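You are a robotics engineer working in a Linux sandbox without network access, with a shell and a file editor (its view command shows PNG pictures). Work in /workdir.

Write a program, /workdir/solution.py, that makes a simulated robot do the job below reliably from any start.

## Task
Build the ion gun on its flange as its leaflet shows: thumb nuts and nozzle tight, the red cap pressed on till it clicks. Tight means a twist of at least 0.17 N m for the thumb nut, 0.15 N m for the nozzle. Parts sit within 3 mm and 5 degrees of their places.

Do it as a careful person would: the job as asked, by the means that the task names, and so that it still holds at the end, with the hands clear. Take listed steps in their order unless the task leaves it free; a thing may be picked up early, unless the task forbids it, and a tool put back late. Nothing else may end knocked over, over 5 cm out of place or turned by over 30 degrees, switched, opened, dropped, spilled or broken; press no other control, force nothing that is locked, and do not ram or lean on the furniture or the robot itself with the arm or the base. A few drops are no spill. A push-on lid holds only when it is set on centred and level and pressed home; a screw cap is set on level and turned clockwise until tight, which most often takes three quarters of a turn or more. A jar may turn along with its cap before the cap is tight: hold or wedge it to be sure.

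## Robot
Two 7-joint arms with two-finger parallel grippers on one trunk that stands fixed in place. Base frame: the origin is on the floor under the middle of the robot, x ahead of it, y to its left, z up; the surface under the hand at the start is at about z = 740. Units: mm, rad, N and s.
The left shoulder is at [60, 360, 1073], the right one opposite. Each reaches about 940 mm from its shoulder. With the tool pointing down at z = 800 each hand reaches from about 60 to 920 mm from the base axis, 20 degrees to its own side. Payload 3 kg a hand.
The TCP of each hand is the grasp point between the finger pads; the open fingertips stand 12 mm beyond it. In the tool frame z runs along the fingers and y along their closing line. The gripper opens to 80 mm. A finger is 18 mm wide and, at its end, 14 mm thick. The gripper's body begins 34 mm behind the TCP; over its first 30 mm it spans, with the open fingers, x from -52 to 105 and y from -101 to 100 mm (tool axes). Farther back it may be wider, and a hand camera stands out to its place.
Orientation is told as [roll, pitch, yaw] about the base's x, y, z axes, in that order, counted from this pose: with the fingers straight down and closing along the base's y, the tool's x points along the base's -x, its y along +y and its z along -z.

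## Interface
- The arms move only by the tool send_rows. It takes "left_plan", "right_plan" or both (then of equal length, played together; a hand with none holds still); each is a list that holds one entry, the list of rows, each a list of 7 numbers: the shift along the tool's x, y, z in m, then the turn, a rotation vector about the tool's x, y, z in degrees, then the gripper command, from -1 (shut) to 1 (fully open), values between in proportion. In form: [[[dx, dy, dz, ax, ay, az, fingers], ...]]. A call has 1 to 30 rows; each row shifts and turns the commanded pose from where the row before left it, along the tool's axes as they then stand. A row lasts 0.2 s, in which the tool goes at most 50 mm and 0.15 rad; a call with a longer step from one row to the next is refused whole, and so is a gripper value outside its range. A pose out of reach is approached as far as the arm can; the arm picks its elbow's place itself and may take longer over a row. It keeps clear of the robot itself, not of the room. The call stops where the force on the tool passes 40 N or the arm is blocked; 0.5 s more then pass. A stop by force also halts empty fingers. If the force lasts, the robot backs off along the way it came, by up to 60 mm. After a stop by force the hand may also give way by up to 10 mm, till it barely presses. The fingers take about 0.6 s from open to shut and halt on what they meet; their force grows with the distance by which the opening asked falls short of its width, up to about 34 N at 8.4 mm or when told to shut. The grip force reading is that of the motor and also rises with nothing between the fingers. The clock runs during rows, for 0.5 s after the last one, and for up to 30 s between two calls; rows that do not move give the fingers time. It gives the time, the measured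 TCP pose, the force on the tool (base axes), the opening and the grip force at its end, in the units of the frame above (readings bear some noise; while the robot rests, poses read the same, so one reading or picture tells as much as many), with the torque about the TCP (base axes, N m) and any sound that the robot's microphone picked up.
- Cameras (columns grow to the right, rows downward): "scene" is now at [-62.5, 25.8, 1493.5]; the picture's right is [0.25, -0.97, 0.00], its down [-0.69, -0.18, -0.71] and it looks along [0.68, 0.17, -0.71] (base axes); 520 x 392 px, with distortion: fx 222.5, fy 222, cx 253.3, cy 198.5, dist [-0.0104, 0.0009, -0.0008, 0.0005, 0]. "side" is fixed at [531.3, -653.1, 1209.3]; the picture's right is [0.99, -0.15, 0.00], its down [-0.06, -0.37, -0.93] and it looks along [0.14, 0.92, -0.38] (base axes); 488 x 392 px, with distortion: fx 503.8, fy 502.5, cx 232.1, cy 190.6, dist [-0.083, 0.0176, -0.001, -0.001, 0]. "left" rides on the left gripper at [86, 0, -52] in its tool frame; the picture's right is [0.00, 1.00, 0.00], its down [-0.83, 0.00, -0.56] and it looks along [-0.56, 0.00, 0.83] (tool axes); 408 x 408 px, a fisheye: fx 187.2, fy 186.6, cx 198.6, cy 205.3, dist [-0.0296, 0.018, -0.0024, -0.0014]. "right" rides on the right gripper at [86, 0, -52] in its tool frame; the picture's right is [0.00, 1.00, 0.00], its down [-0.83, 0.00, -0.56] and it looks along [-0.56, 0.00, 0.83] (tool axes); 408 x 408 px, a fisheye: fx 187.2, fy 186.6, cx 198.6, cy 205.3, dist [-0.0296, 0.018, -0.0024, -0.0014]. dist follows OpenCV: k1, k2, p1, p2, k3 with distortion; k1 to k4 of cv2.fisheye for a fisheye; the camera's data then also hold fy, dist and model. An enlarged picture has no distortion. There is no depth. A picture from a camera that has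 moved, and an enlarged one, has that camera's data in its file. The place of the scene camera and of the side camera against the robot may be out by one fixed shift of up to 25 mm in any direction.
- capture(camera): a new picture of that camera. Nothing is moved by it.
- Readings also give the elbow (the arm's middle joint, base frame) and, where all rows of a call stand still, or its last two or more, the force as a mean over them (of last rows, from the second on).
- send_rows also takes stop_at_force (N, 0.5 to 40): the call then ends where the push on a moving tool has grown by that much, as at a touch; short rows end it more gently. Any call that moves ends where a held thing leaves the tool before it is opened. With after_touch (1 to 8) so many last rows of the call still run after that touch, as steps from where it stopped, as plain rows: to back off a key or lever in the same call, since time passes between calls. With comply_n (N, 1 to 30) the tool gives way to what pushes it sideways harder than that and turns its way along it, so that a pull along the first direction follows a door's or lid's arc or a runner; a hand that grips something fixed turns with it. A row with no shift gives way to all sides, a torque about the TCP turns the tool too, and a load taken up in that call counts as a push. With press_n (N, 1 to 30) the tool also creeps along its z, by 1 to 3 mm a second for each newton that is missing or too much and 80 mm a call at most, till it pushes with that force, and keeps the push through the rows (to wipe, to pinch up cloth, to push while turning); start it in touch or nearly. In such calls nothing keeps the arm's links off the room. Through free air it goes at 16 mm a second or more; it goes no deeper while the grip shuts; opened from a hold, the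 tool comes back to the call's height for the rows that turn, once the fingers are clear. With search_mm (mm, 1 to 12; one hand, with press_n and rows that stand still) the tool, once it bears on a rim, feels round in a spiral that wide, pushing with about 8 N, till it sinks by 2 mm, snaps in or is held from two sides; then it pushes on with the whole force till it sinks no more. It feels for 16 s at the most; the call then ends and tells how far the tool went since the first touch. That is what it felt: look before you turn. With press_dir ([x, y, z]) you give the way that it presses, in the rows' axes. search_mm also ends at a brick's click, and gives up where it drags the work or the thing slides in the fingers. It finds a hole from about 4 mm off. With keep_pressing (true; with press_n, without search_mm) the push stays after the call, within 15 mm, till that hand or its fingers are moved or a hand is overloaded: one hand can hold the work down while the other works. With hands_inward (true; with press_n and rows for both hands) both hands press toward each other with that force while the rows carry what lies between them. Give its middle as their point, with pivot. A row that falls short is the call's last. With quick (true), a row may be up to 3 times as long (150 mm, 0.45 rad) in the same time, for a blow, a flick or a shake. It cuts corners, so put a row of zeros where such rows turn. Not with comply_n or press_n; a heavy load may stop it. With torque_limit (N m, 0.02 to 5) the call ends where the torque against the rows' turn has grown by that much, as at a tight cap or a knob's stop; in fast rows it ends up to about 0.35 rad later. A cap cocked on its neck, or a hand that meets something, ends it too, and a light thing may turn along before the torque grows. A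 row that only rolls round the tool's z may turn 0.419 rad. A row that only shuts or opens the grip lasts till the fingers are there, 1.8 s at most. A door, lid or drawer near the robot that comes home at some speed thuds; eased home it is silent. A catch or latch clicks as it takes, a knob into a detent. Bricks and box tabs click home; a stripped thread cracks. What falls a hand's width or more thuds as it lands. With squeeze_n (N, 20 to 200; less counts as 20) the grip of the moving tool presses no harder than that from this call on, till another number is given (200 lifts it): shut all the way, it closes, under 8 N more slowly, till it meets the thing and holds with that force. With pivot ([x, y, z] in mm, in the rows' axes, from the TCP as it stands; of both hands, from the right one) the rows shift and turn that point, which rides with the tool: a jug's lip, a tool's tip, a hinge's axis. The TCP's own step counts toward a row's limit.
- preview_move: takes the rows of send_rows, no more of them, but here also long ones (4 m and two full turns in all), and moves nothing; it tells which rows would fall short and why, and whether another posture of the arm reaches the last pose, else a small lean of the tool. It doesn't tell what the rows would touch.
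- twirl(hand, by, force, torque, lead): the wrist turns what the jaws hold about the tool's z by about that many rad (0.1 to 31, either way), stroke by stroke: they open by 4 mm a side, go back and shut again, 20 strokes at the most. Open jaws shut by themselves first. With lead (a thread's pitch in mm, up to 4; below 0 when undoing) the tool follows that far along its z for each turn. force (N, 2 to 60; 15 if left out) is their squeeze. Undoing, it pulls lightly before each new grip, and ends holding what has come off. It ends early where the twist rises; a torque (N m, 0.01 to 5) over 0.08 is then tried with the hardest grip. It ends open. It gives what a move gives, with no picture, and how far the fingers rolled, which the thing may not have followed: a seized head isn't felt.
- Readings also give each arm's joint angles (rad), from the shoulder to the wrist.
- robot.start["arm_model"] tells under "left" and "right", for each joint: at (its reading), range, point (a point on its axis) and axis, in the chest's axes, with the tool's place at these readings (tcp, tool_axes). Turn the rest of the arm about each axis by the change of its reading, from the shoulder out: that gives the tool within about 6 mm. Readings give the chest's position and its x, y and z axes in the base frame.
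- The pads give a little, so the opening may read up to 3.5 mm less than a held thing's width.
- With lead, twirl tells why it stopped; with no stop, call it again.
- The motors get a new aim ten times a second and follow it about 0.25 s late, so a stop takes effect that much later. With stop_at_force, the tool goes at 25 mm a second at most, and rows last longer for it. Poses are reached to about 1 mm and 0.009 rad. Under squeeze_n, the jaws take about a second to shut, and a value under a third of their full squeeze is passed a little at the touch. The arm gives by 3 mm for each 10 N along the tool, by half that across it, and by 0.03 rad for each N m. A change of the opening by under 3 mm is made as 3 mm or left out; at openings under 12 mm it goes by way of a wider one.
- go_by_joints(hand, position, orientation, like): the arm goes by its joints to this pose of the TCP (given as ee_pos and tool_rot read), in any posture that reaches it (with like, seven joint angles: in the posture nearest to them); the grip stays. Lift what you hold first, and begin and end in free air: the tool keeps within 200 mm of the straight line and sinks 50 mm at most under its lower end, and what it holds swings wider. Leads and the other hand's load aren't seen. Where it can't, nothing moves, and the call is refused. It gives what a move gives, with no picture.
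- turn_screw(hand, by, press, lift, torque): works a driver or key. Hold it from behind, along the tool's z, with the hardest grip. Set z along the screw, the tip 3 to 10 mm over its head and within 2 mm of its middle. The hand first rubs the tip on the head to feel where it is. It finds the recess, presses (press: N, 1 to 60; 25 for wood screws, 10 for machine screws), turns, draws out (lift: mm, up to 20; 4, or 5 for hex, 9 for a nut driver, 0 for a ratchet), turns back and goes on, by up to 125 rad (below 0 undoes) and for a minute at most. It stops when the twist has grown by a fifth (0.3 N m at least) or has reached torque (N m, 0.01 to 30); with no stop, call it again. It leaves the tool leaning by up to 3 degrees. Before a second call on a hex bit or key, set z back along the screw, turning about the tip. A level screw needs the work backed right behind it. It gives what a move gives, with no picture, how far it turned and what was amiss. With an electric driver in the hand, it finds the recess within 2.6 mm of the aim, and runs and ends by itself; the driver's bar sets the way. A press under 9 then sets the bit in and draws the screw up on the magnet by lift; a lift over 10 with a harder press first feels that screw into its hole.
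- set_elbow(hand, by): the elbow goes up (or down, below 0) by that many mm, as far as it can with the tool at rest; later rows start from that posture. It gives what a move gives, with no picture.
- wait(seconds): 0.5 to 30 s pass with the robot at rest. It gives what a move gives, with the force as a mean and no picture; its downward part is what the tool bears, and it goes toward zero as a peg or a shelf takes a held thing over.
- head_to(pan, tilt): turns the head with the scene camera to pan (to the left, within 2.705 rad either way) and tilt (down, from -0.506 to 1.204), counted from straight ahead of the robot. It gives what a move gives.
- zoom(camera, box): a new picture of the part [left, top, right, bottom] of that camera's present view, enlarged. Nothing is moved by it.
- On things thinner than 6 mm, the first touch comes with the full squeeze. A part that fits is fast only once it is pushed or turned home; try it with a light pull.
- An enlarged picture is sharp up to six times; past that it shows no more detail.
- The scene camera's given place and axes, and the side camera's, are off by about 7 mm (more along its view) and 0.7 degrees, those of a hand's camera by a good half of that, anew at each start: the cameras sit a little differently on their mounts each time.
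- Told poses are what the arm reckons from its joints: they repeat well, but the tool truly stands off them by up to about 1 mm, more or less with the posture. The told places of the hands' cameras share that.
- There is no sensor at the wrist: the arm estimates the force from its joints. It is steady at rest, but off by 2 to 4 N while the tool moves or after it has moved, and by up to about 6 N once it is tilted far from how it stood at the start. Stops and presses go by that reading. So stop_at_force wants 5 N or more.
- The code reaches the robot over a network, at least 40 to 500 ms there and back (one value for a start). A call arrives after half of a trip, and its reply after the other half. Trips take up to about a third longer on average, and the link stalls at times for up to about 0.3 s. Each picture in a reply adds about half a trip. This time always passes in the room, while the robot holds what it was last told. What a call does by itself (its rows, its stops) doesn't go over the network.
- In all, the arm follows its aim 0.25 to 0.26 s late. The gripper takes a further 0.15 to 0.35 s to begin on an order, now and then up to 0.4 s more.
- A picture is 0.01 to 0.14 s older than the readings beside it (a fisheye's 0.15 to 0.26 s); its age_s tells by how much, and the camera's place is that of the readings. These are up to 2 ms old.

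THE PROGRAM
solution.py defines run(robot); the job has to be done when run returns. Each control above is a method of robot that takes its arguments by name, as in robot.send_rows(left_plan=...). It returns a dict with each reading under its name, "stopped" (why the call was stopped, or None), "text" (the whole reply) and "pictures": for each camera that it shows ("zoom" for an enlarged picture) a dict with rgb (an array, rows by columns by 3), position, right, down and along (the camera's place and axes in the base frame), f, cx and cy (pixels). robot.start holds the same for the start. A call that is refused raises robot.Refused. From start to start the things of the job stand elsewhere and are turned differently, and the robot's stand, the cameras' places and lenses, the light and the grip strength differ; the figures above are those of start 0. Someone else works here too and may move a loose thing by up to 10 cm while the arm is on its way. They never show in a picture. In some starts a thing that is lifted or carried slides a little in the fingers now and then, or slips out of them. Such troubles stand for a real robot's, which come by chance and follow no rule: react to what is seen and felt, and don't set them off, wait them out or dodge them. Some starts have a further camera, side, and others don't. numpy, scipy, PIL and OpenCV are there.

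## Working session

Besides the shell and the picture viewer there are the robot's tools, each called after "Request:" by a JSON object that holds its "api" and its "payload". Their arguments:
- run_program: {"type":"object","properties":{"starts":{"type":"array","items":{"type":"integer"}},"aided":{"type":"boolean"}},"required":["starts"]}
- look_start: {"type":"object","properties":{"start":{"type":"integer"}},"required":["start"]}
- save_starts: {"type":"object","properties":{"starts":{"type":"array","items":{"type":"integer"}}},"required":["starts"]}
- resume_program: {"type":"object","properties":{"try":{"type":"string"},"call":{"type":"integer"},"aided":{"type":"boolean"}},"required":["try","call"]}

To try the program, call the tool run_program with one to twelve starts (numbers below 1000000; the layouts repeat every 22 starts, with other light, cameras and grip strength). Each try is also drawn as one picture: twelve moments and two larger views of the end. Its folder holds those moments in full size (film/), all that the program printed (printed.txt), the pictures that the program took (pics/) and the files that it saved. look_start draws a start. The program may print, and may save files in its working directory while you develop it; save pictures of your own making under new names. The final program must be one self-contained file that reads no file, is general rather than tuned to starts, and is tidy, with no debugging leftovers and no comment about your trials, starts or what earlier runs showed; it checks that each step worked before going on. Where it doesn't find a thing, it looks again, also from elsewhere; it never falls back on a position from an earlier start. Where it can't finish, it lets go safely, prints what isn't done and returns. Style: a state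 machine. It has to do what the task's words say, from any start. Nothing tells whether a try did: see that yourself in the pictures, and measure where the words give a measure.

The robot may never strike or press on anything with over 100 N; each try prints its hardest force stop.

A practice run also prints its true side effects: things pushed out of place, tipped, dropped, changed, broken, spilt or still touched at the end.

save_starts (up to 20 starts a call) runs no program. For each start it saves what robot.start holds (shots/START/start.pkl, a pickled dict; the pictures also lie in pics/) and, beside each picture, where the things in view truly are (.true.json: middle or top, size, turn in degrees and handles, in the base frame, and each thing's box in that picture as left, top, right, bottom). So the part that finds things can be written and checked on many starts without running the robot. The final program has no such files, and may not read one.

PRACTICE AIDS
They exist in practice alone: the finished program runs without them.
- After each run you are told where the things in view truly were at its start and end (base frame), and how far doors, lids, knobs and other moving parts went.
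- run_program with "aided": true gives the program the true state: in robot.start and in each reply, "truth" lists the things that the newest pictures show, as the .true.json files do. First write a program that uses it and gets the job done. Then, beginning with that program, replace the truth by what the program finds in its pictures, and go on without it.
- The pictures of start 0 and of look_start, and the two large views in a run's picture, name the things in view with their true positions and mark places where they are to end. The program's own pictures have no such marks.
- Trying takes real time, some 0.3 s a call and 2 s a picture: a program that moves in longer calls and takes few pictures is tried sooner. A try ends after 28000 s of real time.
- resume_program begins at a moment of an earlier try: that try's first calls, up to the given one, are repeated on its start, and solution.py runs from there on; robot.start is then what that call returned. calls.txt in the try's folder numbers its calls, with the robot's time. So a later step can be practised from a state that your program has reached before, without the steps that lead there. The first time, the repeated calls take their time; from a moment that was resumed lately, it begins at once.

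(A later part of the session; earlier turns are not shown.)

View /tmp/m.png

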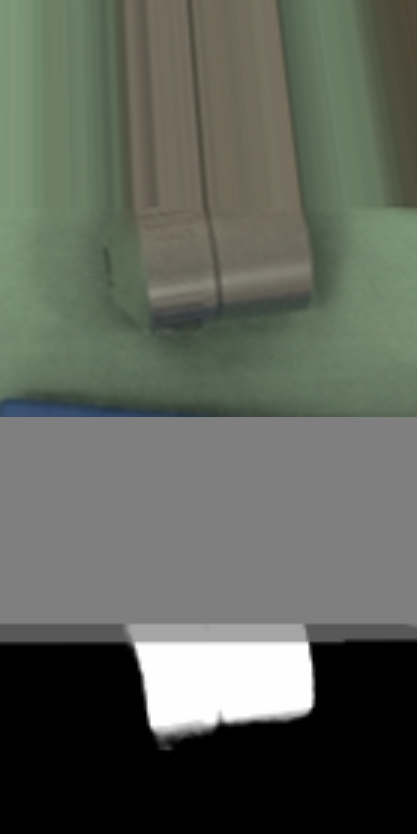

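```bash
cd /workdir; ls; wc -l src/*.py; nproc; free -g
```

```text
__pycache__
dev
pics
runs
shots
solution.py
src
start0
   94 src/a_head.py
  216 src/b_shapes.py
  230 src/c_vision.py
  273 src/d_hand.py
  373 src/e_bench.py
  348 src/f_plan.py
  453 src/g_job.py
 1987 total
2
               total        used        free      shared  buff/cache   available
Mem:               3           0           3           0           0           3
Swap:              0           0           0
```

```bash
cd /workdir; cat src/a_head.py src/b_shapes.py
```

```text
"""Builds the ion gun on its flange, in the order of its leaflet.

Parts are found by matching their outlines in the hand cameras' pictures. Each
one is picked up, stood upright on a free spot if need be, measured in the
fingers, fitted and checked. Units are mm, rad and N.
"""
from copy import copy
from dataclasses import dataclass, field, replace
from itertools import islice, product

import cv2
import numpy as np
from scipy.optimize import least_squares
from scipy.spatial import cKDTree
from scipy.spatial.transform import Rotation

DEG = np.pi / 180
UP = np.array([0.0, 0.0, 1.0])


# --------------------------------------------------------------------------- geometry

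def turn(vector):
    return Rotation.from_rotvec(vector).as_matrix()


def turn_y(angle):
    c, s = np.cos(angle), np.sin(angle)
    return np.array([[c, 0, s], [0, 1, 0], [-s, 0, c]])


def turn_z(angle):
    c, s = np.cos(angle), np.sin(angle)
    return np.array([[c, -s, 0], [s, c, 0], [0, 0, 1]])


def polar(radius, angle, z=0.0):
    return np.array([radius * np.cos(angle), radius * np.sin(angle), z])


def unit(v):
    return v / np.maximum(np.linalg.norm(v, axis=-1, keepdims=True), 1e-9)


def wrap(angle, period=2 * np.pi):
    return (angle + period / 2) % period - period / 2


def grid(*axes):
    return np.stack(np.meshgrid(*axes, indexing="ij"), -1)


@dataclass
class Frame:
    """A place and an orientation; maps its own coordinates to those outside."""
    pos: np.ndarray
    rot: np.ndarray = field(default_factory=lambda: np.eye(3))

    def __call__(self, points):
        return np.asarray(points) @ self.rot.T + self.pos

    def __matmul__(self, other):
        return Frame(self(other.pos), self.rot @ other.rot)

    def local(self, points):
        return (np.asarray(points) - self.pos) @ self.rot

    def inverse(self):
        return Frame(-self.pos @ self.rot, self.rot.T)

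    def shifted(self, by):
        return Frame(self.pos + by, self.rot)

    @property
    def axis(self):
        return self.rot[:, 2]

    @property
    def tilt(self):
        return float(np.arccos(np.clip(self.rot[2, 2], -1, 1)))

    @property
    def heading(self):
        return float(np.arctan2(self.rot[1, 0], self.rot[0, 0]))


TOOL_DOWN = np.diag([-1.0, 1.0, -1.0])


def tool_rot(yaw, pitch):
    """Tool axes with a level closing line. A positive pitch lifts the camera's side."""
    return turn_z(yaw) @ turn_y(pitch) @ TOOL_DOWN


# --------------------------------------------------------------------------- the parts

def tube(radius, z0, z1, at=(0.0, 0.0), top=None):
    """A cylinder, or a cone if `top` gives another radius at z1."""
    return radius, radius if top is None else top, z0, z1, at[0], at[1]


def circle(radius, z, at=(0.0, 0.0)):
    return radius, z, at[0], at[1]


def rectangle(x0, x1, y0, y1, z):
    return np.array([[x0, y0, z], [x1, y0, z], [x1, y1, z], [x0, y1, z]], float)


class Shape:
    """A union of upright tubes with circles marked on it; z runs up the finished gun.

    The edges of `plain` tubes are not looked for, nor those that lie inside one of the `fillets`.
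    """

    def __init__(self, tubes, marks=(), spacing=0.8, plain=(), fillets=(), bevel=0.3):
        self.spacing, count = spacing, len(tubes)
        self.tubes = tubes = np.array([*tubes, *plain], float)
        self.height = tubes[:, 3].max()
        self.seen = tubes.copy()        # bevelled ends make a part look a little shorter
        self.seen[:, 2:4] += bevel * (tubes[:, 2:4] == (0, self.height)) * (1, -1)
        self.drawn = self.seen[:count]
        rims = sorted({(r, z, x, y) for r0, r1, z0, z1, x, y in self.drawn for r, z in ((r0, z0), (r1, z1))})
        self.middle = np.array([0, 0, self.height / 2])
        self.hulls = [np.vstack([self._ring(r0, z0, x, y, 2.0)[0], self._ring(r1, z1, x, y, 2.0)[0]])
                      for r0, r1, z0, z1, x, y in tubes]
        self.corners = np.vstack(self.hulls)
        self.size = np.linalg.norm(self.corners - self.middle, axis=1).max()
        self.radius = np.hypot(*self.corners[:, :2].T).max()
        rings = [self._ring(*rim, spacing) for rim in rims]
        rings = [(p[open_], t[open_]) for p, t in rings for open_ in [~self._buried(p, fillets)]]
        rings += [self._ring(*mark, spacing) for mark in marks]
        self.points = np.vstack([p for p, _ in rings])
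        self.tangents = np.vstack([t for _, t in rings])
        self.skin = self._skin()

    @staticmethod
    def _ring(radius, z, x, y, spacing):
        count = max(12, round(2 * np.pi * radius / spacing))
        angle = 2 * np.pi * np.arange(count) / count
        c, s, zero = np.cos(angle), np.sin(angle), np.zeros(count)
        return (np.stack([x + radius * c, y + radius * s, zero + z], 1),
                np.stack([-s, c, zero], 1) * 2 * np.pi * radius / count)

    def _buried(self, points, fillets):
        r0, r1, z0, z1, x, y = np.vstack([self.tubes, *fillets]).T[..., None]
        inside = np.hypot(points[:, 0] - x, points[:, 1] - y) < np.minimum(r0, r1) - 0.2
        return (inside & (points[:, 2] > z0 - 0.01) & (points[:, 2] < z1 + 0.01)).any(0)

    def _skin(self):
        """Points all over the surface, for clearance checks."""
        rings = []
        for r0, r1, z0, z1, x, y in self.tubes:
            for u in np.linspace(0, 1, int((z1 - z0) / 4) + 2):
                rings.append(self._ring(r0 + u * (r1 - r0), z0 + u * (z1 - z0), x, y, 2.5)[0])
            for r, z in ((r0, z0), (r1, z1)):
                rings += [self._ring(inner, z, x, y, 6.0)[0] for inner in np.arange(r - 6, 1, -6)]
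        return np.vstack(rings)

    def hides(self, points, eye, grow=-0.15):
        """Which of the points the shape covers for the eye (all in its own frame)."""
        r0, r1, z0, z1, x, y = self.seen.T[..., None]
        ray = eye - points
        dz = np.where(np.abs(ray[:, 2]) < 1e-6, 1e-6, ray[:, 2])
        ends = (z0 - grow - points[:, 2]) / dz, (z1 + grow - points[:, 2]) / dz
        near, far = np.maximum(np.minimum(*ends), 0), np.minimum(np.maximum(*ends), 1)
        slope = (r1 - r0) / (z1 - z0)
        px, py, r, dr = points[:, 0] - x, points[:, 1] - y, r0 + grow + slope * (points[:, 2] - z0), slope * dz
        a = ray[:, 0] ** 2 + ray[:, 1] ** 2 - dr ** 2
        b = px * ray[:, 0] + py * ray[:, 1] - r * dr
        c = px ** 2 + py ** 2 - r ** 2
        closest = np.clip(-b / np.maximum(a, 1e-9), near, far)
        depth = np.minimum.reduce([(a * s + 2 * b) * s + c for s in (near, far, closest)])
        return ((near < far) & (depth < 0)).any(0)

    def outline(self, eye):
        """The edges seen from the eye: points, and tangents as long as each one's share."""
        points, tangents = [self.points], [self.tangents]
        for r0, r1, z0, z1, x, y in self.drawn:
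            away = np.hypot(eye[0] - x, eye[1] - y)
            radius_at_eye = r0 + (r1 - r0) * (eye[2] - z0) / (z1 - z0)
            if abs(radius_at_eye) < away:
                count = max(1, round((z1 - z0) / self.spacing))
                for side in (-1, 1):
                    angle = np.arctan2(eye[1] - y, eye[0] - x) + side * np.arccos(radius_at_eye / away)
                    foot, top = polar(r0, angle, z0) + (x, y, 0), polar(r1, angle, z1) + (x, y, 0)
                    points.append(foot + (np.arange(count)[:, None] + 0.5) / count * (top - foot))
                    tangents.append(np.tile((top - foot) / count, (count, 1)))
        points, tangents = np.vstack(points), np.vstack(tangents)
        seen = ~self.hides(points, eye)
        return points[seen], tangents[seen]


@dataclass(eq=False)
class Kind:
    name: str
    colour: str
    shape: Shape
    grip: tuple                 # radius, bottom and top of the band that the fingers take
    either_way: bool = False    # may go in upside down
    plate: bool = False


ROD_CIRCLE, ROD_RADIUS, ROD_TOP = 38.0, 2.86, 71.1
ROD_ANGLES = (0.0, 120 * DEG, -120 * DEG)
RODS = [polar(ROD_CIRCLE, angle)[:2] for angle in ROD_ANGLES]
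PIN_TOP, POST, POST_TOP = 16.2, (-42.4, 0.0), 12.8
FLANGE_HEIGHT, MAT_HEIGHT = 18.0, 12.0


def spacer(name, colour, height):
    shape = Shape([tube(7, 0, height)], [circle(3.35, 0.3), circle(3.35, height - 0.3)])
    return Kind(name, colour, shape, (6.7, 0, height), either_way=True)


def plate(name, colour, thickness, boss, bore, height):
    tubes = [tube(29, 0, thickness), tube(boss, thickness, height)] + [tube(10.5, 0, thickness, at) for at in RODS]
    marks = [circle(bore, height)] + [circle(3.35, thickness, at) for at in RODS]
    necks = [tube(12, 0, thickness, at * 29 / ROD_CIRCLE) for at in RODS]
    return Kind(name, colour, Shape(tubes, marks, 1.2, fillets=necks), (boss, thickness, height), plate=True)


MAGNET = Kind("ring magnet", "black", Shape([tube(14.9, 0, 10)], [circle(4.2, 0), circle(4.2, 10)]),
              (14.5, 0, 10), either_way=True)
CATHODE = Kind("cathode", "grey", Shape([tube(9, 0, 10)], [circle(3.6, 0), circle(9, 7.5)]), (8.75, 0, 10))
LONG = spacer("long spacer", "grey", 24)
MEDIUM = spacer("medium spacer", "pink", 16)
SHORT = spacer("short spacer", "brown", 13)
ANODE = plate("anode plate", "copper", 2.4, 16.9, 10.9, 14)
EXTRACTOR = plate("extractor plate", "black", 2.4, 13, 5.7, 12)
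FRONT = plate("front plate", "grey", 2.4, 9.85, 6.65, 12)
NUT = Kind("thumb nut", "brass", Shape([tube(7, 0, 10.3), tube(12.45, 10.3, 20)], [circle(3.1, 0), circle(3.1, 20)]),
           (12.25, 10, 20))
INSERT = Kind("aperture insert", "brass", Shape([tube(6.4, 0, 5), tube(8.45, 5, 15)], [circle(1, 0), circle(1, 15)]),
              (8.3, 5, 15))
NOZZLE = Kind("nozzle", "grey", Shape([tube(13.45, 0, 29.7), tube(13.45, 29.7, 35, top=5.5)],
                                      [circle(10.3, 0), circle(13.45, 17.5), circle(3.8, 35)],
                                      fillets=[tube(6, 34, 35)]), (13, 0, 30))
CAP = Kind("red cap", "red", Shape([tube(6.85, 0, 14.5)], [circle(3.3, 0), circle(6.85, 9.5)]), (6.65, 0, 14.5))

HOLES = [polar(46.2, angle * DEG) for angle in (30, -30, 60, -60, 150, -150)]
FLANGE = Shape([tube(ROD_RADIUS, 56, ROD_TOP - 1.2, at) for at in RODS],
               [circle(3.9, 0, at) for at in HOLES] + [circle(2, ROD_TOP, at) for at in RODS],
               plain=[tube(56, -FLANGE_HEIGHT, 0), tube(ROD_RADIUS, 0, PIN_TOP), tube(6.4, 0, 5, POST),
                      tube(ROD_RADIUS, 5, POST_TOP, POST)] + [tube(ROD_RADIUS, 0, 56, at) for at in RODS],
               fillets=[tube(4, 0, ROD_TOP, at) for at in RODS], bevel=0)

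GUN = Shape([tube(58, -FLANGE_HEIGHT, 85)])      # the room that the finished gun takes up

# The kit's mat in the flange's frame: its outline, its label, and the blocks, ring and pegs that stand on it.
MAT = rectangle(-134.5, 134.5, -310, 310, -FLANGE_HEIGHT)
LABEL = rectangle(-130, -117, 180, 289.5, -FLANGE_HEIGHT)
FITTINGS = Shape([tube(64, -FLANGE_HEIGHT, -4), tube(10.7, -FLANGE_HEIGHT, -11.5, (-94.5, 154.7))]
                 + [tube(2.7, -FLANGE_HEIGHT, -13, at) for at in product((-84.2, 1.2, 86.3), (-105, -153, -201))])


@dataclass(eq=False)
class Seat:
    """A part's place in the gun, and how it may be held on the way in. Heights are over the flange."""
    kind: Kind
    at: np.ndarray
    home: float                 # of the part's foot, when it is fitted
    entry: float                # of its foot, where it first meets its mate
    tips: tuple                 # heights of the fingertips over its foot
    lowest: float = 0.0         # how low the fingertips can go before the hand meets the rods
    pitches: tuple = (0.0,)     # of the tool, in degrees
    offsets: tuple = (0.0, 2.5, -2.5)   # of the pads from the part's axis
    driven: float = 0.0         # the last of its way, over which it is screwed or pressed
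    twist: float = 0.0          # the least torque, if it is screwed on
    clicks: bool = False


CENTRE = np.zeros(2)
BETWEEN_RODS = dict(tips=(3.0, 4.5), lowest=11.0, pitches=(-8, -10, -6), offsets=(0.0, 1.5, -1.5))
LEAFLET = (
    [Seat(MAGNET, CENTRE, 0, PIN_TOP, **BETWEEN_RODS), Seat(CATHODE, CENTRE, 10, PIN_TOP, **BETWEEN_RODS)]
    + [Seat(LONG, at, 0, ROD_TOP, (14, 17), lowest=27) for at in RODS] + [Seat(ANODE, CENTRE, 24, ROD_TOP, (5,))]
    + [Seat(MEDIUM, at, 26.4, ROD_TOP, (5, 8)) for at in RODS] + [Seat(EXTRACTOR, CENTRE, 42.4, ROD_TOP, (4.7,))]
    + [Seat(SHORT, at, 44.8, ROD_TOP, (4, 6.5)) for at in RODS] + [Seat(FRONT, CENTRE, 57.8, ROD_TOP, (4,))]
    + [Seat(NUT, at, 60.2, ROD_TOP, (12.5, 14), offsets=(0,), driven=6, twist=0.17) for at in RODS]
    + [Seat(INSERT, CENTRE, 64.8, 69.8, (7, 9), offsets=(0, 4, -4)),
       Seat(NOZZLE, CENTRE, 61.8, 69.8, (22,), offsets=(0,), driven=3, twist=0.15),
       Seat(CAP, np.array(POST), 5, POST_TOP, (2.5, 4.5), pitches=(-30, -33, 45, 48), driven=1.4, clicks=True)])


@dataclass(eq=False)
class Thing:
    kind: Kind
    frame: Frame
    score: float = 0.0      # how much of the pictures it explains
    match: float = 0.0      # the share of its edges that the pictures show
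    inspected: bool = False
    failures: int = 0       # tries at taking it that came to nothing

    @property
    def middle(self):
        return self.frame(self.kind.shape.middle)

    @property
    def skin(self):
        return self.frame(self.kind.shape.skin)

    def contains(self, points):
        """Whether any of the points lies inside it."""
        local = self.frame.local(points)
        r0, r1, z0, z1, x, y = self.kind.shape.tubes.T[..., None]
        inside = np.hypot(local[:, 0] - x, local[:, 1] - y) < np.maximum(r0, r1)
        return bool((inside & (local[:, 2] > z0 - 1) & (local[:, 2] < z1 + 1)).any())
```

```bash
cd /workdir; cat src/c_vision.py
```

```text
# --------------------------------------------------------------------------- pictures

CAMERA = Frame(np.array([86.0, 0, -52]), np.array([[0, -0.827, -0.562], [1, 0, 0], [0, -0.562, 0.827]]))

# Colours as (log red/green, log blue/green), after a white balance on the green table.
TABLE_TINT, MAT_TINT = np.array([-0.165, -0.21]), np.array([-0.30, 0.32])
TINTS = {
    "grey": [(0.03, -0.09), (0.0, -0.02), (0.05, -0.16)],
    "black": [(0.02, -0.05)],
    "pink": [(0.33, 0.0), (0.32, 0.14), (0.55, 0.03)],
    "brown": [(0.3, -0.35), (0.26, -0.18), (0.14, -0.33), (0.42, -0.62)],
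    "copper": [(0.58, -0.65), (0.5, -0.45), (0.8, -0.95)],
    "brass": [(0.24, -0.95), (0.19, -0.7), (0.28, -1.25), (0.3, -1.6)],
    "red": [(1.3, -0.15), (1.05, 0.0), (1.6, -0.1)],
}


def sample(image, uv):
    uv = np.asarray(uv, np.float32)
    flat = uv.reshape(-1, 2)
    padded = np.zeros((-(-len(flat) // 1024) * 1024, 2), np.float32)
    padded[:len(flat)] = flat
    values = cv2.remap(image, padded.reshape(-1, 1024, 2), None, cv2.INTER_LINEAR)
    return values.reshape(len(padded), -1)[:len(flat)].reshape(uv.shape[:-1] + image.shape[2:])


def tint_of(rgb):
    logs = np.log(np.maximum(rgb, 0) + 4)
    return logs[..., ::2] - logs[..., 1:2]


class View:
    """A picture without distortion, with its camera."""

    def __init__(self, rgb, frame, f, centre, known=None):
        self.rgb, self.frame, self.f, self.centre = rgb, frame, f, np.asarray(centre, float)
        self.known = np.ones(rgb.shape[:2], np.float32) if known is None else known
        self._worked_out = {}

    def without(self, mask):
        """The same view, with the masked pixels counted as unknown."""
        view = View(self.rgb, self.frame, self.f, self.centre, (self.known * (1 - mask)).astype(np.float32))
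        view._worked_out = self._worked_out
        return view

    def project(self, points):
        local = self.frame.local(points)
        return self.centre + self.f * local[..., :2] / np.maximum(local[..., 2:], 1e-3)

    def scale(self, point):
        return self.f / self.frame.local(point)[2]

    def floor_points(self, z):
        """Where each pixel's ray comes down to this height."""
        pixels = grid(np.arange(self.known.shape[0]), np.arange(self.known.shape[1]))[..., ::-1]
        rays = np.dstack([(pixels - self.centre) / self.f, np.ones(self.known.shape)]) @ self.frame.rot.T
        return self.frame.pos + rays * (self.frame.pos[2] - z) / np.maximum(-rays[..., 2:], 1e-3)

    def frames(self, point):
        uv = self.project(point)
        return (uv > 0).all() and (uv < self.known.shape[::-1]).all()

    def shows(self, points):
        return sample(self.known, self.project(points)) > 0.2

    def silhouette(self, hulls, offset=(0, 0), size=None):
        mask = np.zeros(self.rgb.shape[:2] if size is None else (size, size), np.float32)
        for hull in hulls:
            if self.frame.local(hull)[:, 2].min() > 1:
                corners = np.clip((self.project(hull) - offset) * 8, -2e5, 2e5).astype(np.int32)
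                cv2.fillConvexPoly(mask, cv2.convexHull(corners), 1.0, shift=3)
        return mask

    def patch(self, point, radius, scale):
        """The part round a point, as a camera aimed at it would see it with `scale` pixels a mm."""
        along = unit(point - self.frame.pos)
        down = unit(np.cross(along, self.frame.rot[:, 0]))
        frame = Frame(self.frame.pos, np.stack([np.cross(down, along), down, along], 1))
        half, f = int(np.ceil(radius * scale)), scale * np.linalg.norm(point - self.frame.pos)
        source = np.array([[self.f, 0, self.centre[0]], [0, self.f, self.centre[1]], [0, 0, 1]])
        warp = source @ self.frame.rot.T @ frame.rot @ np.linalg.inv([[f, 0, half], [0, f, half], [0, 0, 1]])
        shrink = self.scale(point) / scale
        rgb = cv2.GaussianBlur(self.rgb, (0, 0), 0.4 * shrink) if shrink > 1.3 else self.rgb
        size = (2 * half + 1,) * 2
        rgb = cv2.warpPerspective(rgb, warp, size, flags=cv2.INTER_CUBIC | cv2.WARP_INVERSE_MAP,
                                  borderMode=cv2.BORDER_REPLICATE)
        known = cv2.warpPerspective(self.known, warp, size, flags=cv2.INTER_LINEAR | cv2.WARP_INVERSE_MAP)
        return View(rgb, frame, f, (half, half), known)

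    def edges(self):
        """Per pixel: (cos, sin) of twice the edge's direction, each up to 1, and the edge's squared contrast."""
        if "edges" not in self._worked_out:
            image = cv2.GaussianBlur(np.sqrt(np.maximum(self.rgb, 0) + 8), (0, 0), 1.0)
            image = 2 * image - image.mean(2, keepdims=True)
            gx, gy = (cv2.Sobel(image, cv2.CV_32F, *d, scale=1 / 8) for d in ((1, 0), (0, 1)))
            xx, xy, yy = (gx * gx).sum(2), (gx * gy).sum(2), (gy * gy).sum(2)
            power = xx + yy
            floor = max(0.03, 6 * np.median(power))
            self._worked_out["edges"] = np.dstack([(xx - yy) / (power + floor), 2 * xy / (power + floor), power])
        return self._worked_out["edges"]

    def ground(self):
        """How far each pixel's tint is from the table's and from the mat's."""
        tint = tint_of(cv2.GaussianBlur(self.rgb, (0, 0), 0.7))
        return np.linalg.norm(tint - TABLE_TINT, axis=2), np.linalg.norm(tint - MAT_TINT, axis=2)

    def evidence(self, colour):
        """1 where a pixel has a part's colour, -1 where it is table or mat, in between for other things."""
        if colour not in self._worked_out:
            rgb = cv2.GaussianBlur(self.rgb, (0, 0), 0.7)
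            tint = tint_of(rgb)
            span = MAT_TINT - TABLE_TINT
            share = np.clip((tint - TABLE_TINT) @ span / (span @ span), 0, 1)
            off_ground = np.linalg.norm(tint - TABLE_TINT - share[..., None] * span, axis=2) / (1 + 0.7 * share)
            solid = np.clip((off_ground - 0.06) / 0.07, 0, 1)
            off = np.min([np.linalg.norm(tint - t, axis=2) / (0.11 + 0.12 * np.hypot(*t)) for t in TINTS[colour]], 0)
            own = np.clip(1.8 - off, 0, 1)
            if colour in ("grey", "black"):
                dark = np.clip((85 - rgb.mean(2)) / 20, 0, 1)
                own *= dark if colour == "black" else 1 - 0.7 * dark
            self._worked_out[colour] = (solid * (0.6 + 1.4 * own) - 1).astype(np.float32)
        return self._worked_out[colour] * self.known


def strokes(shape, frame, view, covers=()):
    """The shape's edges in a view: own points, pixels, unit normals and lengths in pixels."""
    points, tangents = shape.outline(frame.local(view.frame.pos))
    for cover, where in covers:
        seen = ~cover.hides(where.local(frame(points)), where.local(view.frame.pos))
        points, tangents = points[seen], tangents[seen]
    uv = view.project(frame(points))
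    along = view.project(frame(points + tangents)) - uv
    return points, uv, unit(along[:, ::-1] * (1, -1)), np.linalg.norm(along, axis=1)


def doubled(normals):
    return np.stack([normals[:, 0] ** 2 - normals[:, 1] ** 2, 2 * normals[:, 0] * normals[:, 1]], 1)


EDGE_PRICE, AREA_WORTH = 0.3, 0.15


def search(shape, colour, views, frames, shifts, scale, covers=()):
    """Tries each frame at each of its shifts. Returns (score, frame) for each one's best shift, best first."""
    centre = np.mean([frame(shape.middle) for frame in frames], 0)
    half = int(np.ceil(1.15 * shape.size * scale)) + 2
    spread = max(np.linalg.norm(frame(shape.middle) - centre) for frame in frames)
    spread += np.linalg.norm(shifts, axis=1).max() + 2
    totals = np.zeros((len(frames), len(shifts)))
    for view in views:
        patch = view.patch(centre, half / scale + spread, scale)
        area = patch.evidence(colour) * AREA_WORTH / scale ** 2 if colour else np.zeros_like(patch.known)
        known = cv2.GaussianBlur(patch.known, (0, 0), 1.0)
        image = np.dstack([patch.edges()[..., :2] * known[..., None], known, area]).astype(np.float32)
        for total, frame in zip(totals, frames):
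            middle = frame(shape.middle)
            corner = patch.project(middle) - half
            _, uv, normals, lengths = strokes(shape, frame, patch, covers)
            template = np.zeros((2 * half + 1, 2 * half + 1, 4), np.float32)
            u, v = np.clip(np.round(uv - corner).astype(int), 0, 2 * half).T
            worth = np.column_stack([doubled(normals), np.full(len(uv), -EDGE_PRICE), np.zeros(len(uv))])
            np.add.at(template, (v, u), worth * lengths[:, None] / scale)
            if colour:
                template[..., 3] = patch.silhouette([frame(h) for h in shape.hulls], corner, 2 * half + 1)
            total += sample(cv2.matchTemplate(image, template, cv2.TM_CCORR), patch.project(middle + shifts) - half)
    found = [(total.max() / len(views), frame.shifted(shifts[total.argmax()])) for total, frame in zip(totals, frames)]
    return sorted(found, key=lambda item: -item[0])


def refine(shape, views, place, leeway, reaches, covers=()):
    """Pulls the shape's edges onto those of the pictures.

    place(values, view) gives the shape's frame; each value is expected within its `leeway`
    of zero. Each round looks for edges as many mm away as its entry in `reaches` says.
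    """
    leeway = np.asarray(leeway, float)
    values = np.zeros(len(leeway))
    for reach in reaches:
        normal_matrix, pull = np.diag(leeway ** -2), -values * leeway ** -2
        for view in views:
            frame = place(values, view)
            points, uv, normals, lengths = strokes(shape, frame, view, covers)
            if not len(points):
                continue
            scale = view.scale(frame(shape.middle))
            span = max(reach * scale, 1.5)
            steps = np.arange(-np.ceil(2 * span) - 1, np.ceil(2 * span) + 2) / 2
            edges = sample(view.edges(), uv[:, None] + steps[:, None] * normals[:, None])
            facing = np.maximum((edges[..., :2] * doubled(normals)[:, None]).sum(2), 0)
            contrast = np.sqrt(edges[..., 2])
            peak = (contrast[:, 1:-1] >= contrast[:, :-2]) & (contrast[:, 1:-1] > contrast[:, 2:])
            merit = peak * (facing ** 2 * contrast ** 0.5 * np.exp(-(steps / span) ** 2))[:, 1:-1]
            row, best = np.arange(len(uv)), merit.argmax(1) + 1
            before, at, after = (contrast[row, best + k] for k in (-1, 0, 1))
            miss = (steps[best] + 0.25 * (after - before) / np.maximum(2 * at - before - after, 1e-6)) / scale
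            weight = (merit.max(1) > 0) * facing[row, best] ** 2 * lengths / scale * sample(view.known, uv)
            weight /= (0.3 + 0.6 / scale) ** 2 * (1 + (miss / (0.5 * span / scale)) ** 2)
            slopes = np.stack([((view.project(place(values + 1e-3 * step, view)(points)) - uv) * normals).sum(1)
                               for step in np.diag(leeway)], 1) / (1e-3 * leeway * scale)
            normal_matrix += slopes.T @ (slopes * weight[:, None])
            pull += slopes.T @ (weight * np.where(weight > 0, miss, 0))
        values = values + np.linalg.solve(normal_matrix, pull)
    return values


def judge(shape, colour, views, frame, covers=()):
    """How much of the pictures the shape explains there, and the share of its edges that they show."""
    score = shown = length = 0.0
    for view in views:
        _, uv, normals, lengths = strokes(shape, frame, view, covers)
        if not len(uv):
            continue
        scale = view.scale(frame(shape.middle))
        lengths = lengths / scale * sample(view.known, uv)
        edges = sample(view.edges(), uv)
        strength = (edges[:, :2] * doubled(normals)).sum(1)
        score += lengths @ (strength - EDGE_PRICE)
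        shown, length = shown + lengths @ strength, length + lengths.sum()
        if colour:
            inside = view.silhouette([frame(hull) for hull in shape.hulls])
            score += AREA_WORTH * (inside * view.evidence(colour)).sum() / scale ** 2
    return score / len(views), shown / max(length, 1e-6)


def nudged(frame, about, shift, spin):
    """The frame turned by `spin` about its own point `about`, then shifted."""
    rot = turn(spin) @ frame.rot
    return Frame(frame(about) + shift - rot @ about, rot)
```

```bash
cd /workdir; cat src/d_hand.py
```

```text
# --------------------------------------------------------------------------- the hands

class Trouble(Exception):
    """A step did not work; the state machine decides what to do about it."""


@dataclass(frozen=True, eq=False)
class Pose:
    """A place for the TCP. The yaw is not wrapped, as it tells which way round the wrist gets there."""
    pos: np.ndarray
    yaw: float = 0.0
    pitch: float = 0.0

    @property
    def frame(self):
        return Frame(self.pos, tool_rot(self.yaw, self.pitch))

    def shifted(self, by):
        return Pose(self.pos + by, self.yaw, self.pitch)

    def at_height(self, z):
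        return self.shifted((z - self.pos[2]) * UP)

    def apart(self, other):
        return np.linalg.norm(self.pos - other.pos) + 100 * np.hypot(self.yaw - other.yaw, self.pitch - other.pitch)

    def toward(self, other, share):
        return Pose(self.pos + share * (other.pos - self.pos), self.yaw + share * (other.yaw - self.yaw),
                    self.pitch + share * (other.pitch - self.pitch))


def gripper_boxes(gap):
    """The gripper as boxes in the tool frame: rows of low and high corners. The first two are the fingertips."""
    h = gap / 2
    finger = [[-9, h, -6, 9, h + 14, 12], [-10, h, -14, 10, h + 20, -6], [-10.5, h, -34, 10.5, h + 26, -14]]
    boxes = [box for x0, y0, z0, x1, y1, z1 in finger for box in ([x0, y0, z0, x1, y1, z1], [x0, -y1, z0, x1, -y0, z1])]
    boxes += [[-19, -102, -48, 19, 102, -34], [-23, -104, -70, 23, 104, -48], [-32, -104, -105, 32, 104, -70],
              [-52, -16, -80, -29, 16, -43], [70, -15, -70, 92, 15, -38], [86, -15, -76, 105, 15, -48],
              [20, -7, -105, 75, 7, -62], [-48, -48, -250, 48, 48, -100], [-48, -100, -150, 48, 100, -105]]
    return np.array(boxes, float)


def box_corners(boxes):
    return np.stack([boxes[:, [3 * i, 1 + 3 * j, 2 + 3 * k]] for i, j, k in product((0, 1), repeat=3)], 1)


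class Hand:
    STEP, TURN, ROLL = 45.0, 0.14, 0.415    # a row's greatest shift, turn, and pure roll
    REACH = 718.0               # from the shoulder to the wrist's middle
    WIDE = 80.0
    GIVE = 0.45                 # how far the arm yields to a newton

    def __init__(self, robot, side):
        self.robot, self.side = robot, side
        self.outward = 1 if side == "left" else -1
        self.shoulder = np.array(robot.start["chest position"]) + (60, 360 * self.outward, 0)
        self.rest = Pose(np.array([480.0, 480.0 * self.outward, 1050.0]))
        self.lens = robot.start["pictures"][side]
        self.mount, self.gains = Frame(np.zeros(3)), np.ones(3, np.float32)
        self.reading, self.pose, self.gap = robot.start, self.rest, self.WIDE
        self.sounds = ""
        self.resync()

    @property
    def frame(self):
        rot = Rotation.from_euler("xyz", self.reading[self.side + "_tool_rot"]).as_matrix() @ TOOL_DOWN
        return Frame(np.array(self.reading[self.side + "_ee_pos"], float), rot)

    @property
    def width(self):
        return self.reading[self.side + "_width"]

    @property
    def force(self):
        return np.array(self.reading[self.side + "_ft_force"], float)

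    @property
    def twist(self):
        return self.reading[self.side + "_ft_torque"][2]

    @property
    def squeeze(self):
        return self.reading[self.side + "_gripper_force"]

    def strain(self, pose):
        """0 for a pose that the arm reaches with ease, 1 at the end of its reach or of the wrist's roll."""
        frame = pose.frame
        behind = frame.pos - 207 * frame.axis
        home = (self.shoulder - behind) @ frame.rot
        arm = behind + 88 * frame.rot[:, :2] @ unit(home[:2]) - self.shoulder
        twist = pose.yaw - np.arctan2(arm[1], arm[0])
        twist = (twist + wrap(np.arctan2(home[1], home[0]) - twist)) * self.outward
        stretch = np.linalg.norm(arm)
        return max(0, 1 + (stretch - self.REACH) / 80, 1 + (300 - stretch) / 80, abs(twist + 0.8) - 1.55)

    def yaws(self, yaw):
        """The ways round to this yaw that are worth trying."""
        return [y for y in wrap(yaw) + 2 * np.pi * np.array([-1, 0, 1]) if -4.2 < y * self.outward < 2.6]

    def rows(self, poses, step, turn_step):
        rows, frame, start = [], self.aim, self.pose
        for end in poses:
            swing = np.hypot(end.yaw - start.yaw, end.pitch - start.pitch)
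            count = int(max(np.linalg.norm(end.pos - start.pos) / step, swing / turn_step)) + 1
            for share in np.arange(1, count + 1) / count:
                goal = start.toward(end, share).frame
                change = frame.inverse() @ goal
                spin = Rotation.from_matrix(change.rot).as_rotvec(degrees=True)
                rows.append([*(change.pos / 1000).tolist(), *spin.tolist(), self.gap / 40 - 1])
                frame = goal
            start = end
        return rows

    def still(self, count):
        return [[0.0] * 6 + [self.gap / 40 - 1]] * count

    def send(self, rows, **options):
        self.reading = self.robot.send_rows(**{self.side + "_plan": [rows]}, **options)
        self.sounds += str(self.reading.get("heard", ""))
        return self.reading["stopped"]

    def resync(self):
        """Takes the commanded pose from the measured one, after the robot has moved the tool by itself."""
        self.aim = self.frame       # rows start from this
        level = self.aim.rot @ TOOL_DOWN
        roll = self.reading[self.side + "_joint angles"][6] * self.outward
        arm = self.aim.pos - self.shoulder
        near = roll + np.arctan2(arm[1], arm[0])
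        yaw = near + wrap(np.arctan2(-level[0, 1], level[1, 1]) - near)
        self.pose = Pose(self.aim.pos, yaw, np.arctan2(-level[2, 0], level[2, 2]))

    def feel(self, *poses, step=STEP, lag=8, **options):
        """Goes through the poses. Returns why the robot stopped on the way, or None."""
        rows = self.rows(poses, step, self.TURN) + self.still(2)
        for first in range(0, len(rows), 30):
            stopped = self.send(rows[first:first + 30], **options)
            if stopped:
                self.resync()
                return stopped
        self.pose, goal = poses[-1], poses[-1].frame
        miss = self.frame.pos - goal.pos
        drift = Rotation.from_matrix(self.frame.rot @ goal.rot.T).as_rotvec()
        if np.linalg.norm(miss) > lag or np.linalg.norm(drift) > 0.08:
            self.resync()
            return "it fell short"
        self.aim = nudged(goal, np.zeros(3), 0.4 * miss, 0.3 * drift) if np.linalg.norm(miss) < 2 else goal
        return None

    def move(self, *poses, **options):
        stopped = self.feel(*poses, **options)
        if stopped:
            raise Trouble(f"the {self.side} hand was stopped: {stopped}")

    def can_move(self, *poses):
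        rows = self.rows(poses, 400, 0.9)
        try:
            return "every row is in reach" in self.robot.preview_move(**{self.side + "_plan": [rows]})
        except self.robot.Refused:
            return False

    def route(self, goal, height, *onward):
        """Poses that lead to the goal at no less than this height, and let the hand go on from there; or None."""
        up, over = (pose.at_height(max(pose.pos[2], height)) for pose in (self.pose, goal))
        easy = Pose(np.array([600.0, 220.0 * self.outward, height + 30]), (self.pose.yaw + goal.yaw) / 2)
        for path in ([up, over, goal], [up, easy, over, goal]):
            path = [b for a, b in zip([self.pose] + path, path) if b.apart(a) > 0.01] or [goal]
            if self.can_move(*path, *onward):
                return path
        return None

    def travel(self, goal, height):
        path = self.route(goal, height)
        if not path:
            raise Trouble(f"the {self.side} hand finds no way to its goal")
        self.move(*path)

    def park(self, height):
        if self.pose.apart(self.rest) < 1:
            return
        path = self.route(self.rest, height)
        if not path or self.feel(*path):
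            self.feel(self.pose.at_height(max(self.pose.pos[2], height + 60)))
            self.reading = self.robot.go_by_joints(hand=self.side, position=self.rest.pos.tolist(),
                                                   orientation=[0, 0, 0], like=[0, -0.2, 0, 2.3, 0, 1.1, 0])
            self.resync()

    def find_hole(self):
        """Feels round with the held part, which bears on a rim, until it sinks."""
        self.send(self.still(3), press_n=8, press_dir=(-UP @ self.frame.rot).tolist(), search_mm=3)
        self.resync()

    def rolling(self, angle, step=ROLL):
        """The rows that roll the upright tool clockwise, as seen from above. They are taken as sent."""
        count = int(abs(angle) / step) + 1
        self.pose, self.aim = Pose(self.pose.pos, self.pose.yaw - angle), self.aim @ Frame(np.zeros(3), turn_z(angle))
        return [[0.0] * 5 + [float(angle / count / DEG), self.gap / 40 - 1]] * count + self.still(1)

    def gripping(self, gap):
        self.gap = float(np.clip(gap, 0, self.WIDE))
        return self.still(1)

    def sweep(self):
        """The yaw at which a stroke of the wrist best begins, and how far it can go."""
        middle = self.pose.yaw - (self.reading[self.side + "_joint angles"][6] + np.pi / 4) * self.outward
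        for span in (3.7, 2.8, 1.6):
            if self.can_move(Pose(self.pose.pos, middle + span / 2), Pose(self.pose.pos, middle - span / 2)):
                return middle + span / 2, span
        raise Trouble(f"the {self.side} wrist cannot turn here")

    def play(self, rows, **options):
        stopped = self.send(rows, **options)
        if stopped:
            self.resync()
            raise Trouble(f"the {self.side} hand was stopped: {stopped}")

    def meets_twist(self, torque):
        """Turns the held part on a little. Returns whether it resists with this torque."""
        stopped = self.send(self.rolling(0.3, 0.08), torque_limit=torque)
        if stopped:
            self.resync()
        return "torque" in str(stopped) or "twist" in str(stopped)

    @property
    def heard_click(self):
        return "snap" in self.sounds or "click" in self.sounds

    def press(self, force):
        """Pushes down, harder and harder and yielding sideways, until it clicks or takes this force. Then eases off."""
        idle = self.force
        for step in [3] + [1.3] * int(self.GIVE * force):
            aside = 0.1 * (self.force - idle) * (1, 1, 0)
            if self.heard_click or np.linalg.norm(self.force) > force \
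                    or self.feel(self.pose.shifted(aside - step * UP), step=1.6, lag=30):
                break
        self.move(replace(self.pose, pos=self.frame.pos - 0.5 * UP), step=4)

    def set_gap(self, gap, **options):
        self.send(self.gripping(gap), **options)

    def shoot(self, point, radius):
        """An enlarged picture of what lies within the radius of the point."""
        x, y, z = (self.frame @ CAMERA).local(point)
        off, lens = np.hypot(x, y), self.lens
        centre = (lens["cx"], lens["cy"]) + lens["f"] * np.arctan2(off, z) * np.array([x, y]) / max(off, 1e-6)
        half = max(34, lens["f"] * np.arctan(radius / np.hypot(off, z)))
        box = np.clip(np.r_[centre - half, centre + half], 0, np.tile(lens["rgb"].shape[1::-1], 2))
        reply = self.robot.zoom(camera=self.side, box=[int(round(edge)) for edge in box])
        return reply["pictures"]["zoom"], self.width

    def view(self, shot):
        """The shot with this camera's corrections, and with the gripper marked as unknown."""
        picture, gap = shot
        axes = Rotation.from_matrix(np.stack([picture[name] for name in ("right", "down", "along")], 1)).as_matrix()
        told = Frame(np.array(picture["position"], float), axes)
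        view = View(picture["rgb"].astype(np.float32) * self.gains, told @ self.mount, picture["f"],
                    (picture["cx"], picture["cy"]))
        boxes = gripper_boxes(gap)[:6].tolist() + [[-19, -70, -60, 19, 70, -34]]
        view.known -= view.silhouette((told @ CAMERA.inverse())(box_corners(np.array(boxes))))
        view.known[[0, -1]] = view.known[:, [0, -1]] = 0
        return view

    def look(self, point, radius):
        return self.view(self.shoot(point, radius))

    def balance(self, shots):
        """Sets the white balance and brightness by the green table."""
        pixels = np.vstack([cv2.blur(picture["rgb"], (5, 5))[::4, ::4].reshape(-1, 3) for picture, _ in shots])
        green = pixels[(np.linalg.norm(tint_of(pixels.astype(float)) - TABLE_TINT, axis=1) < 0.15) & (pixels[:, 1] > 70)]
        if len(green) > 500:
            wanted = 154 * np.exp([TABLE_TINT[0], 0, TABLE_TINT[1]]) - 4
            self.gains = (wanted / np.median(green, 0)).astype(np.float32)
```

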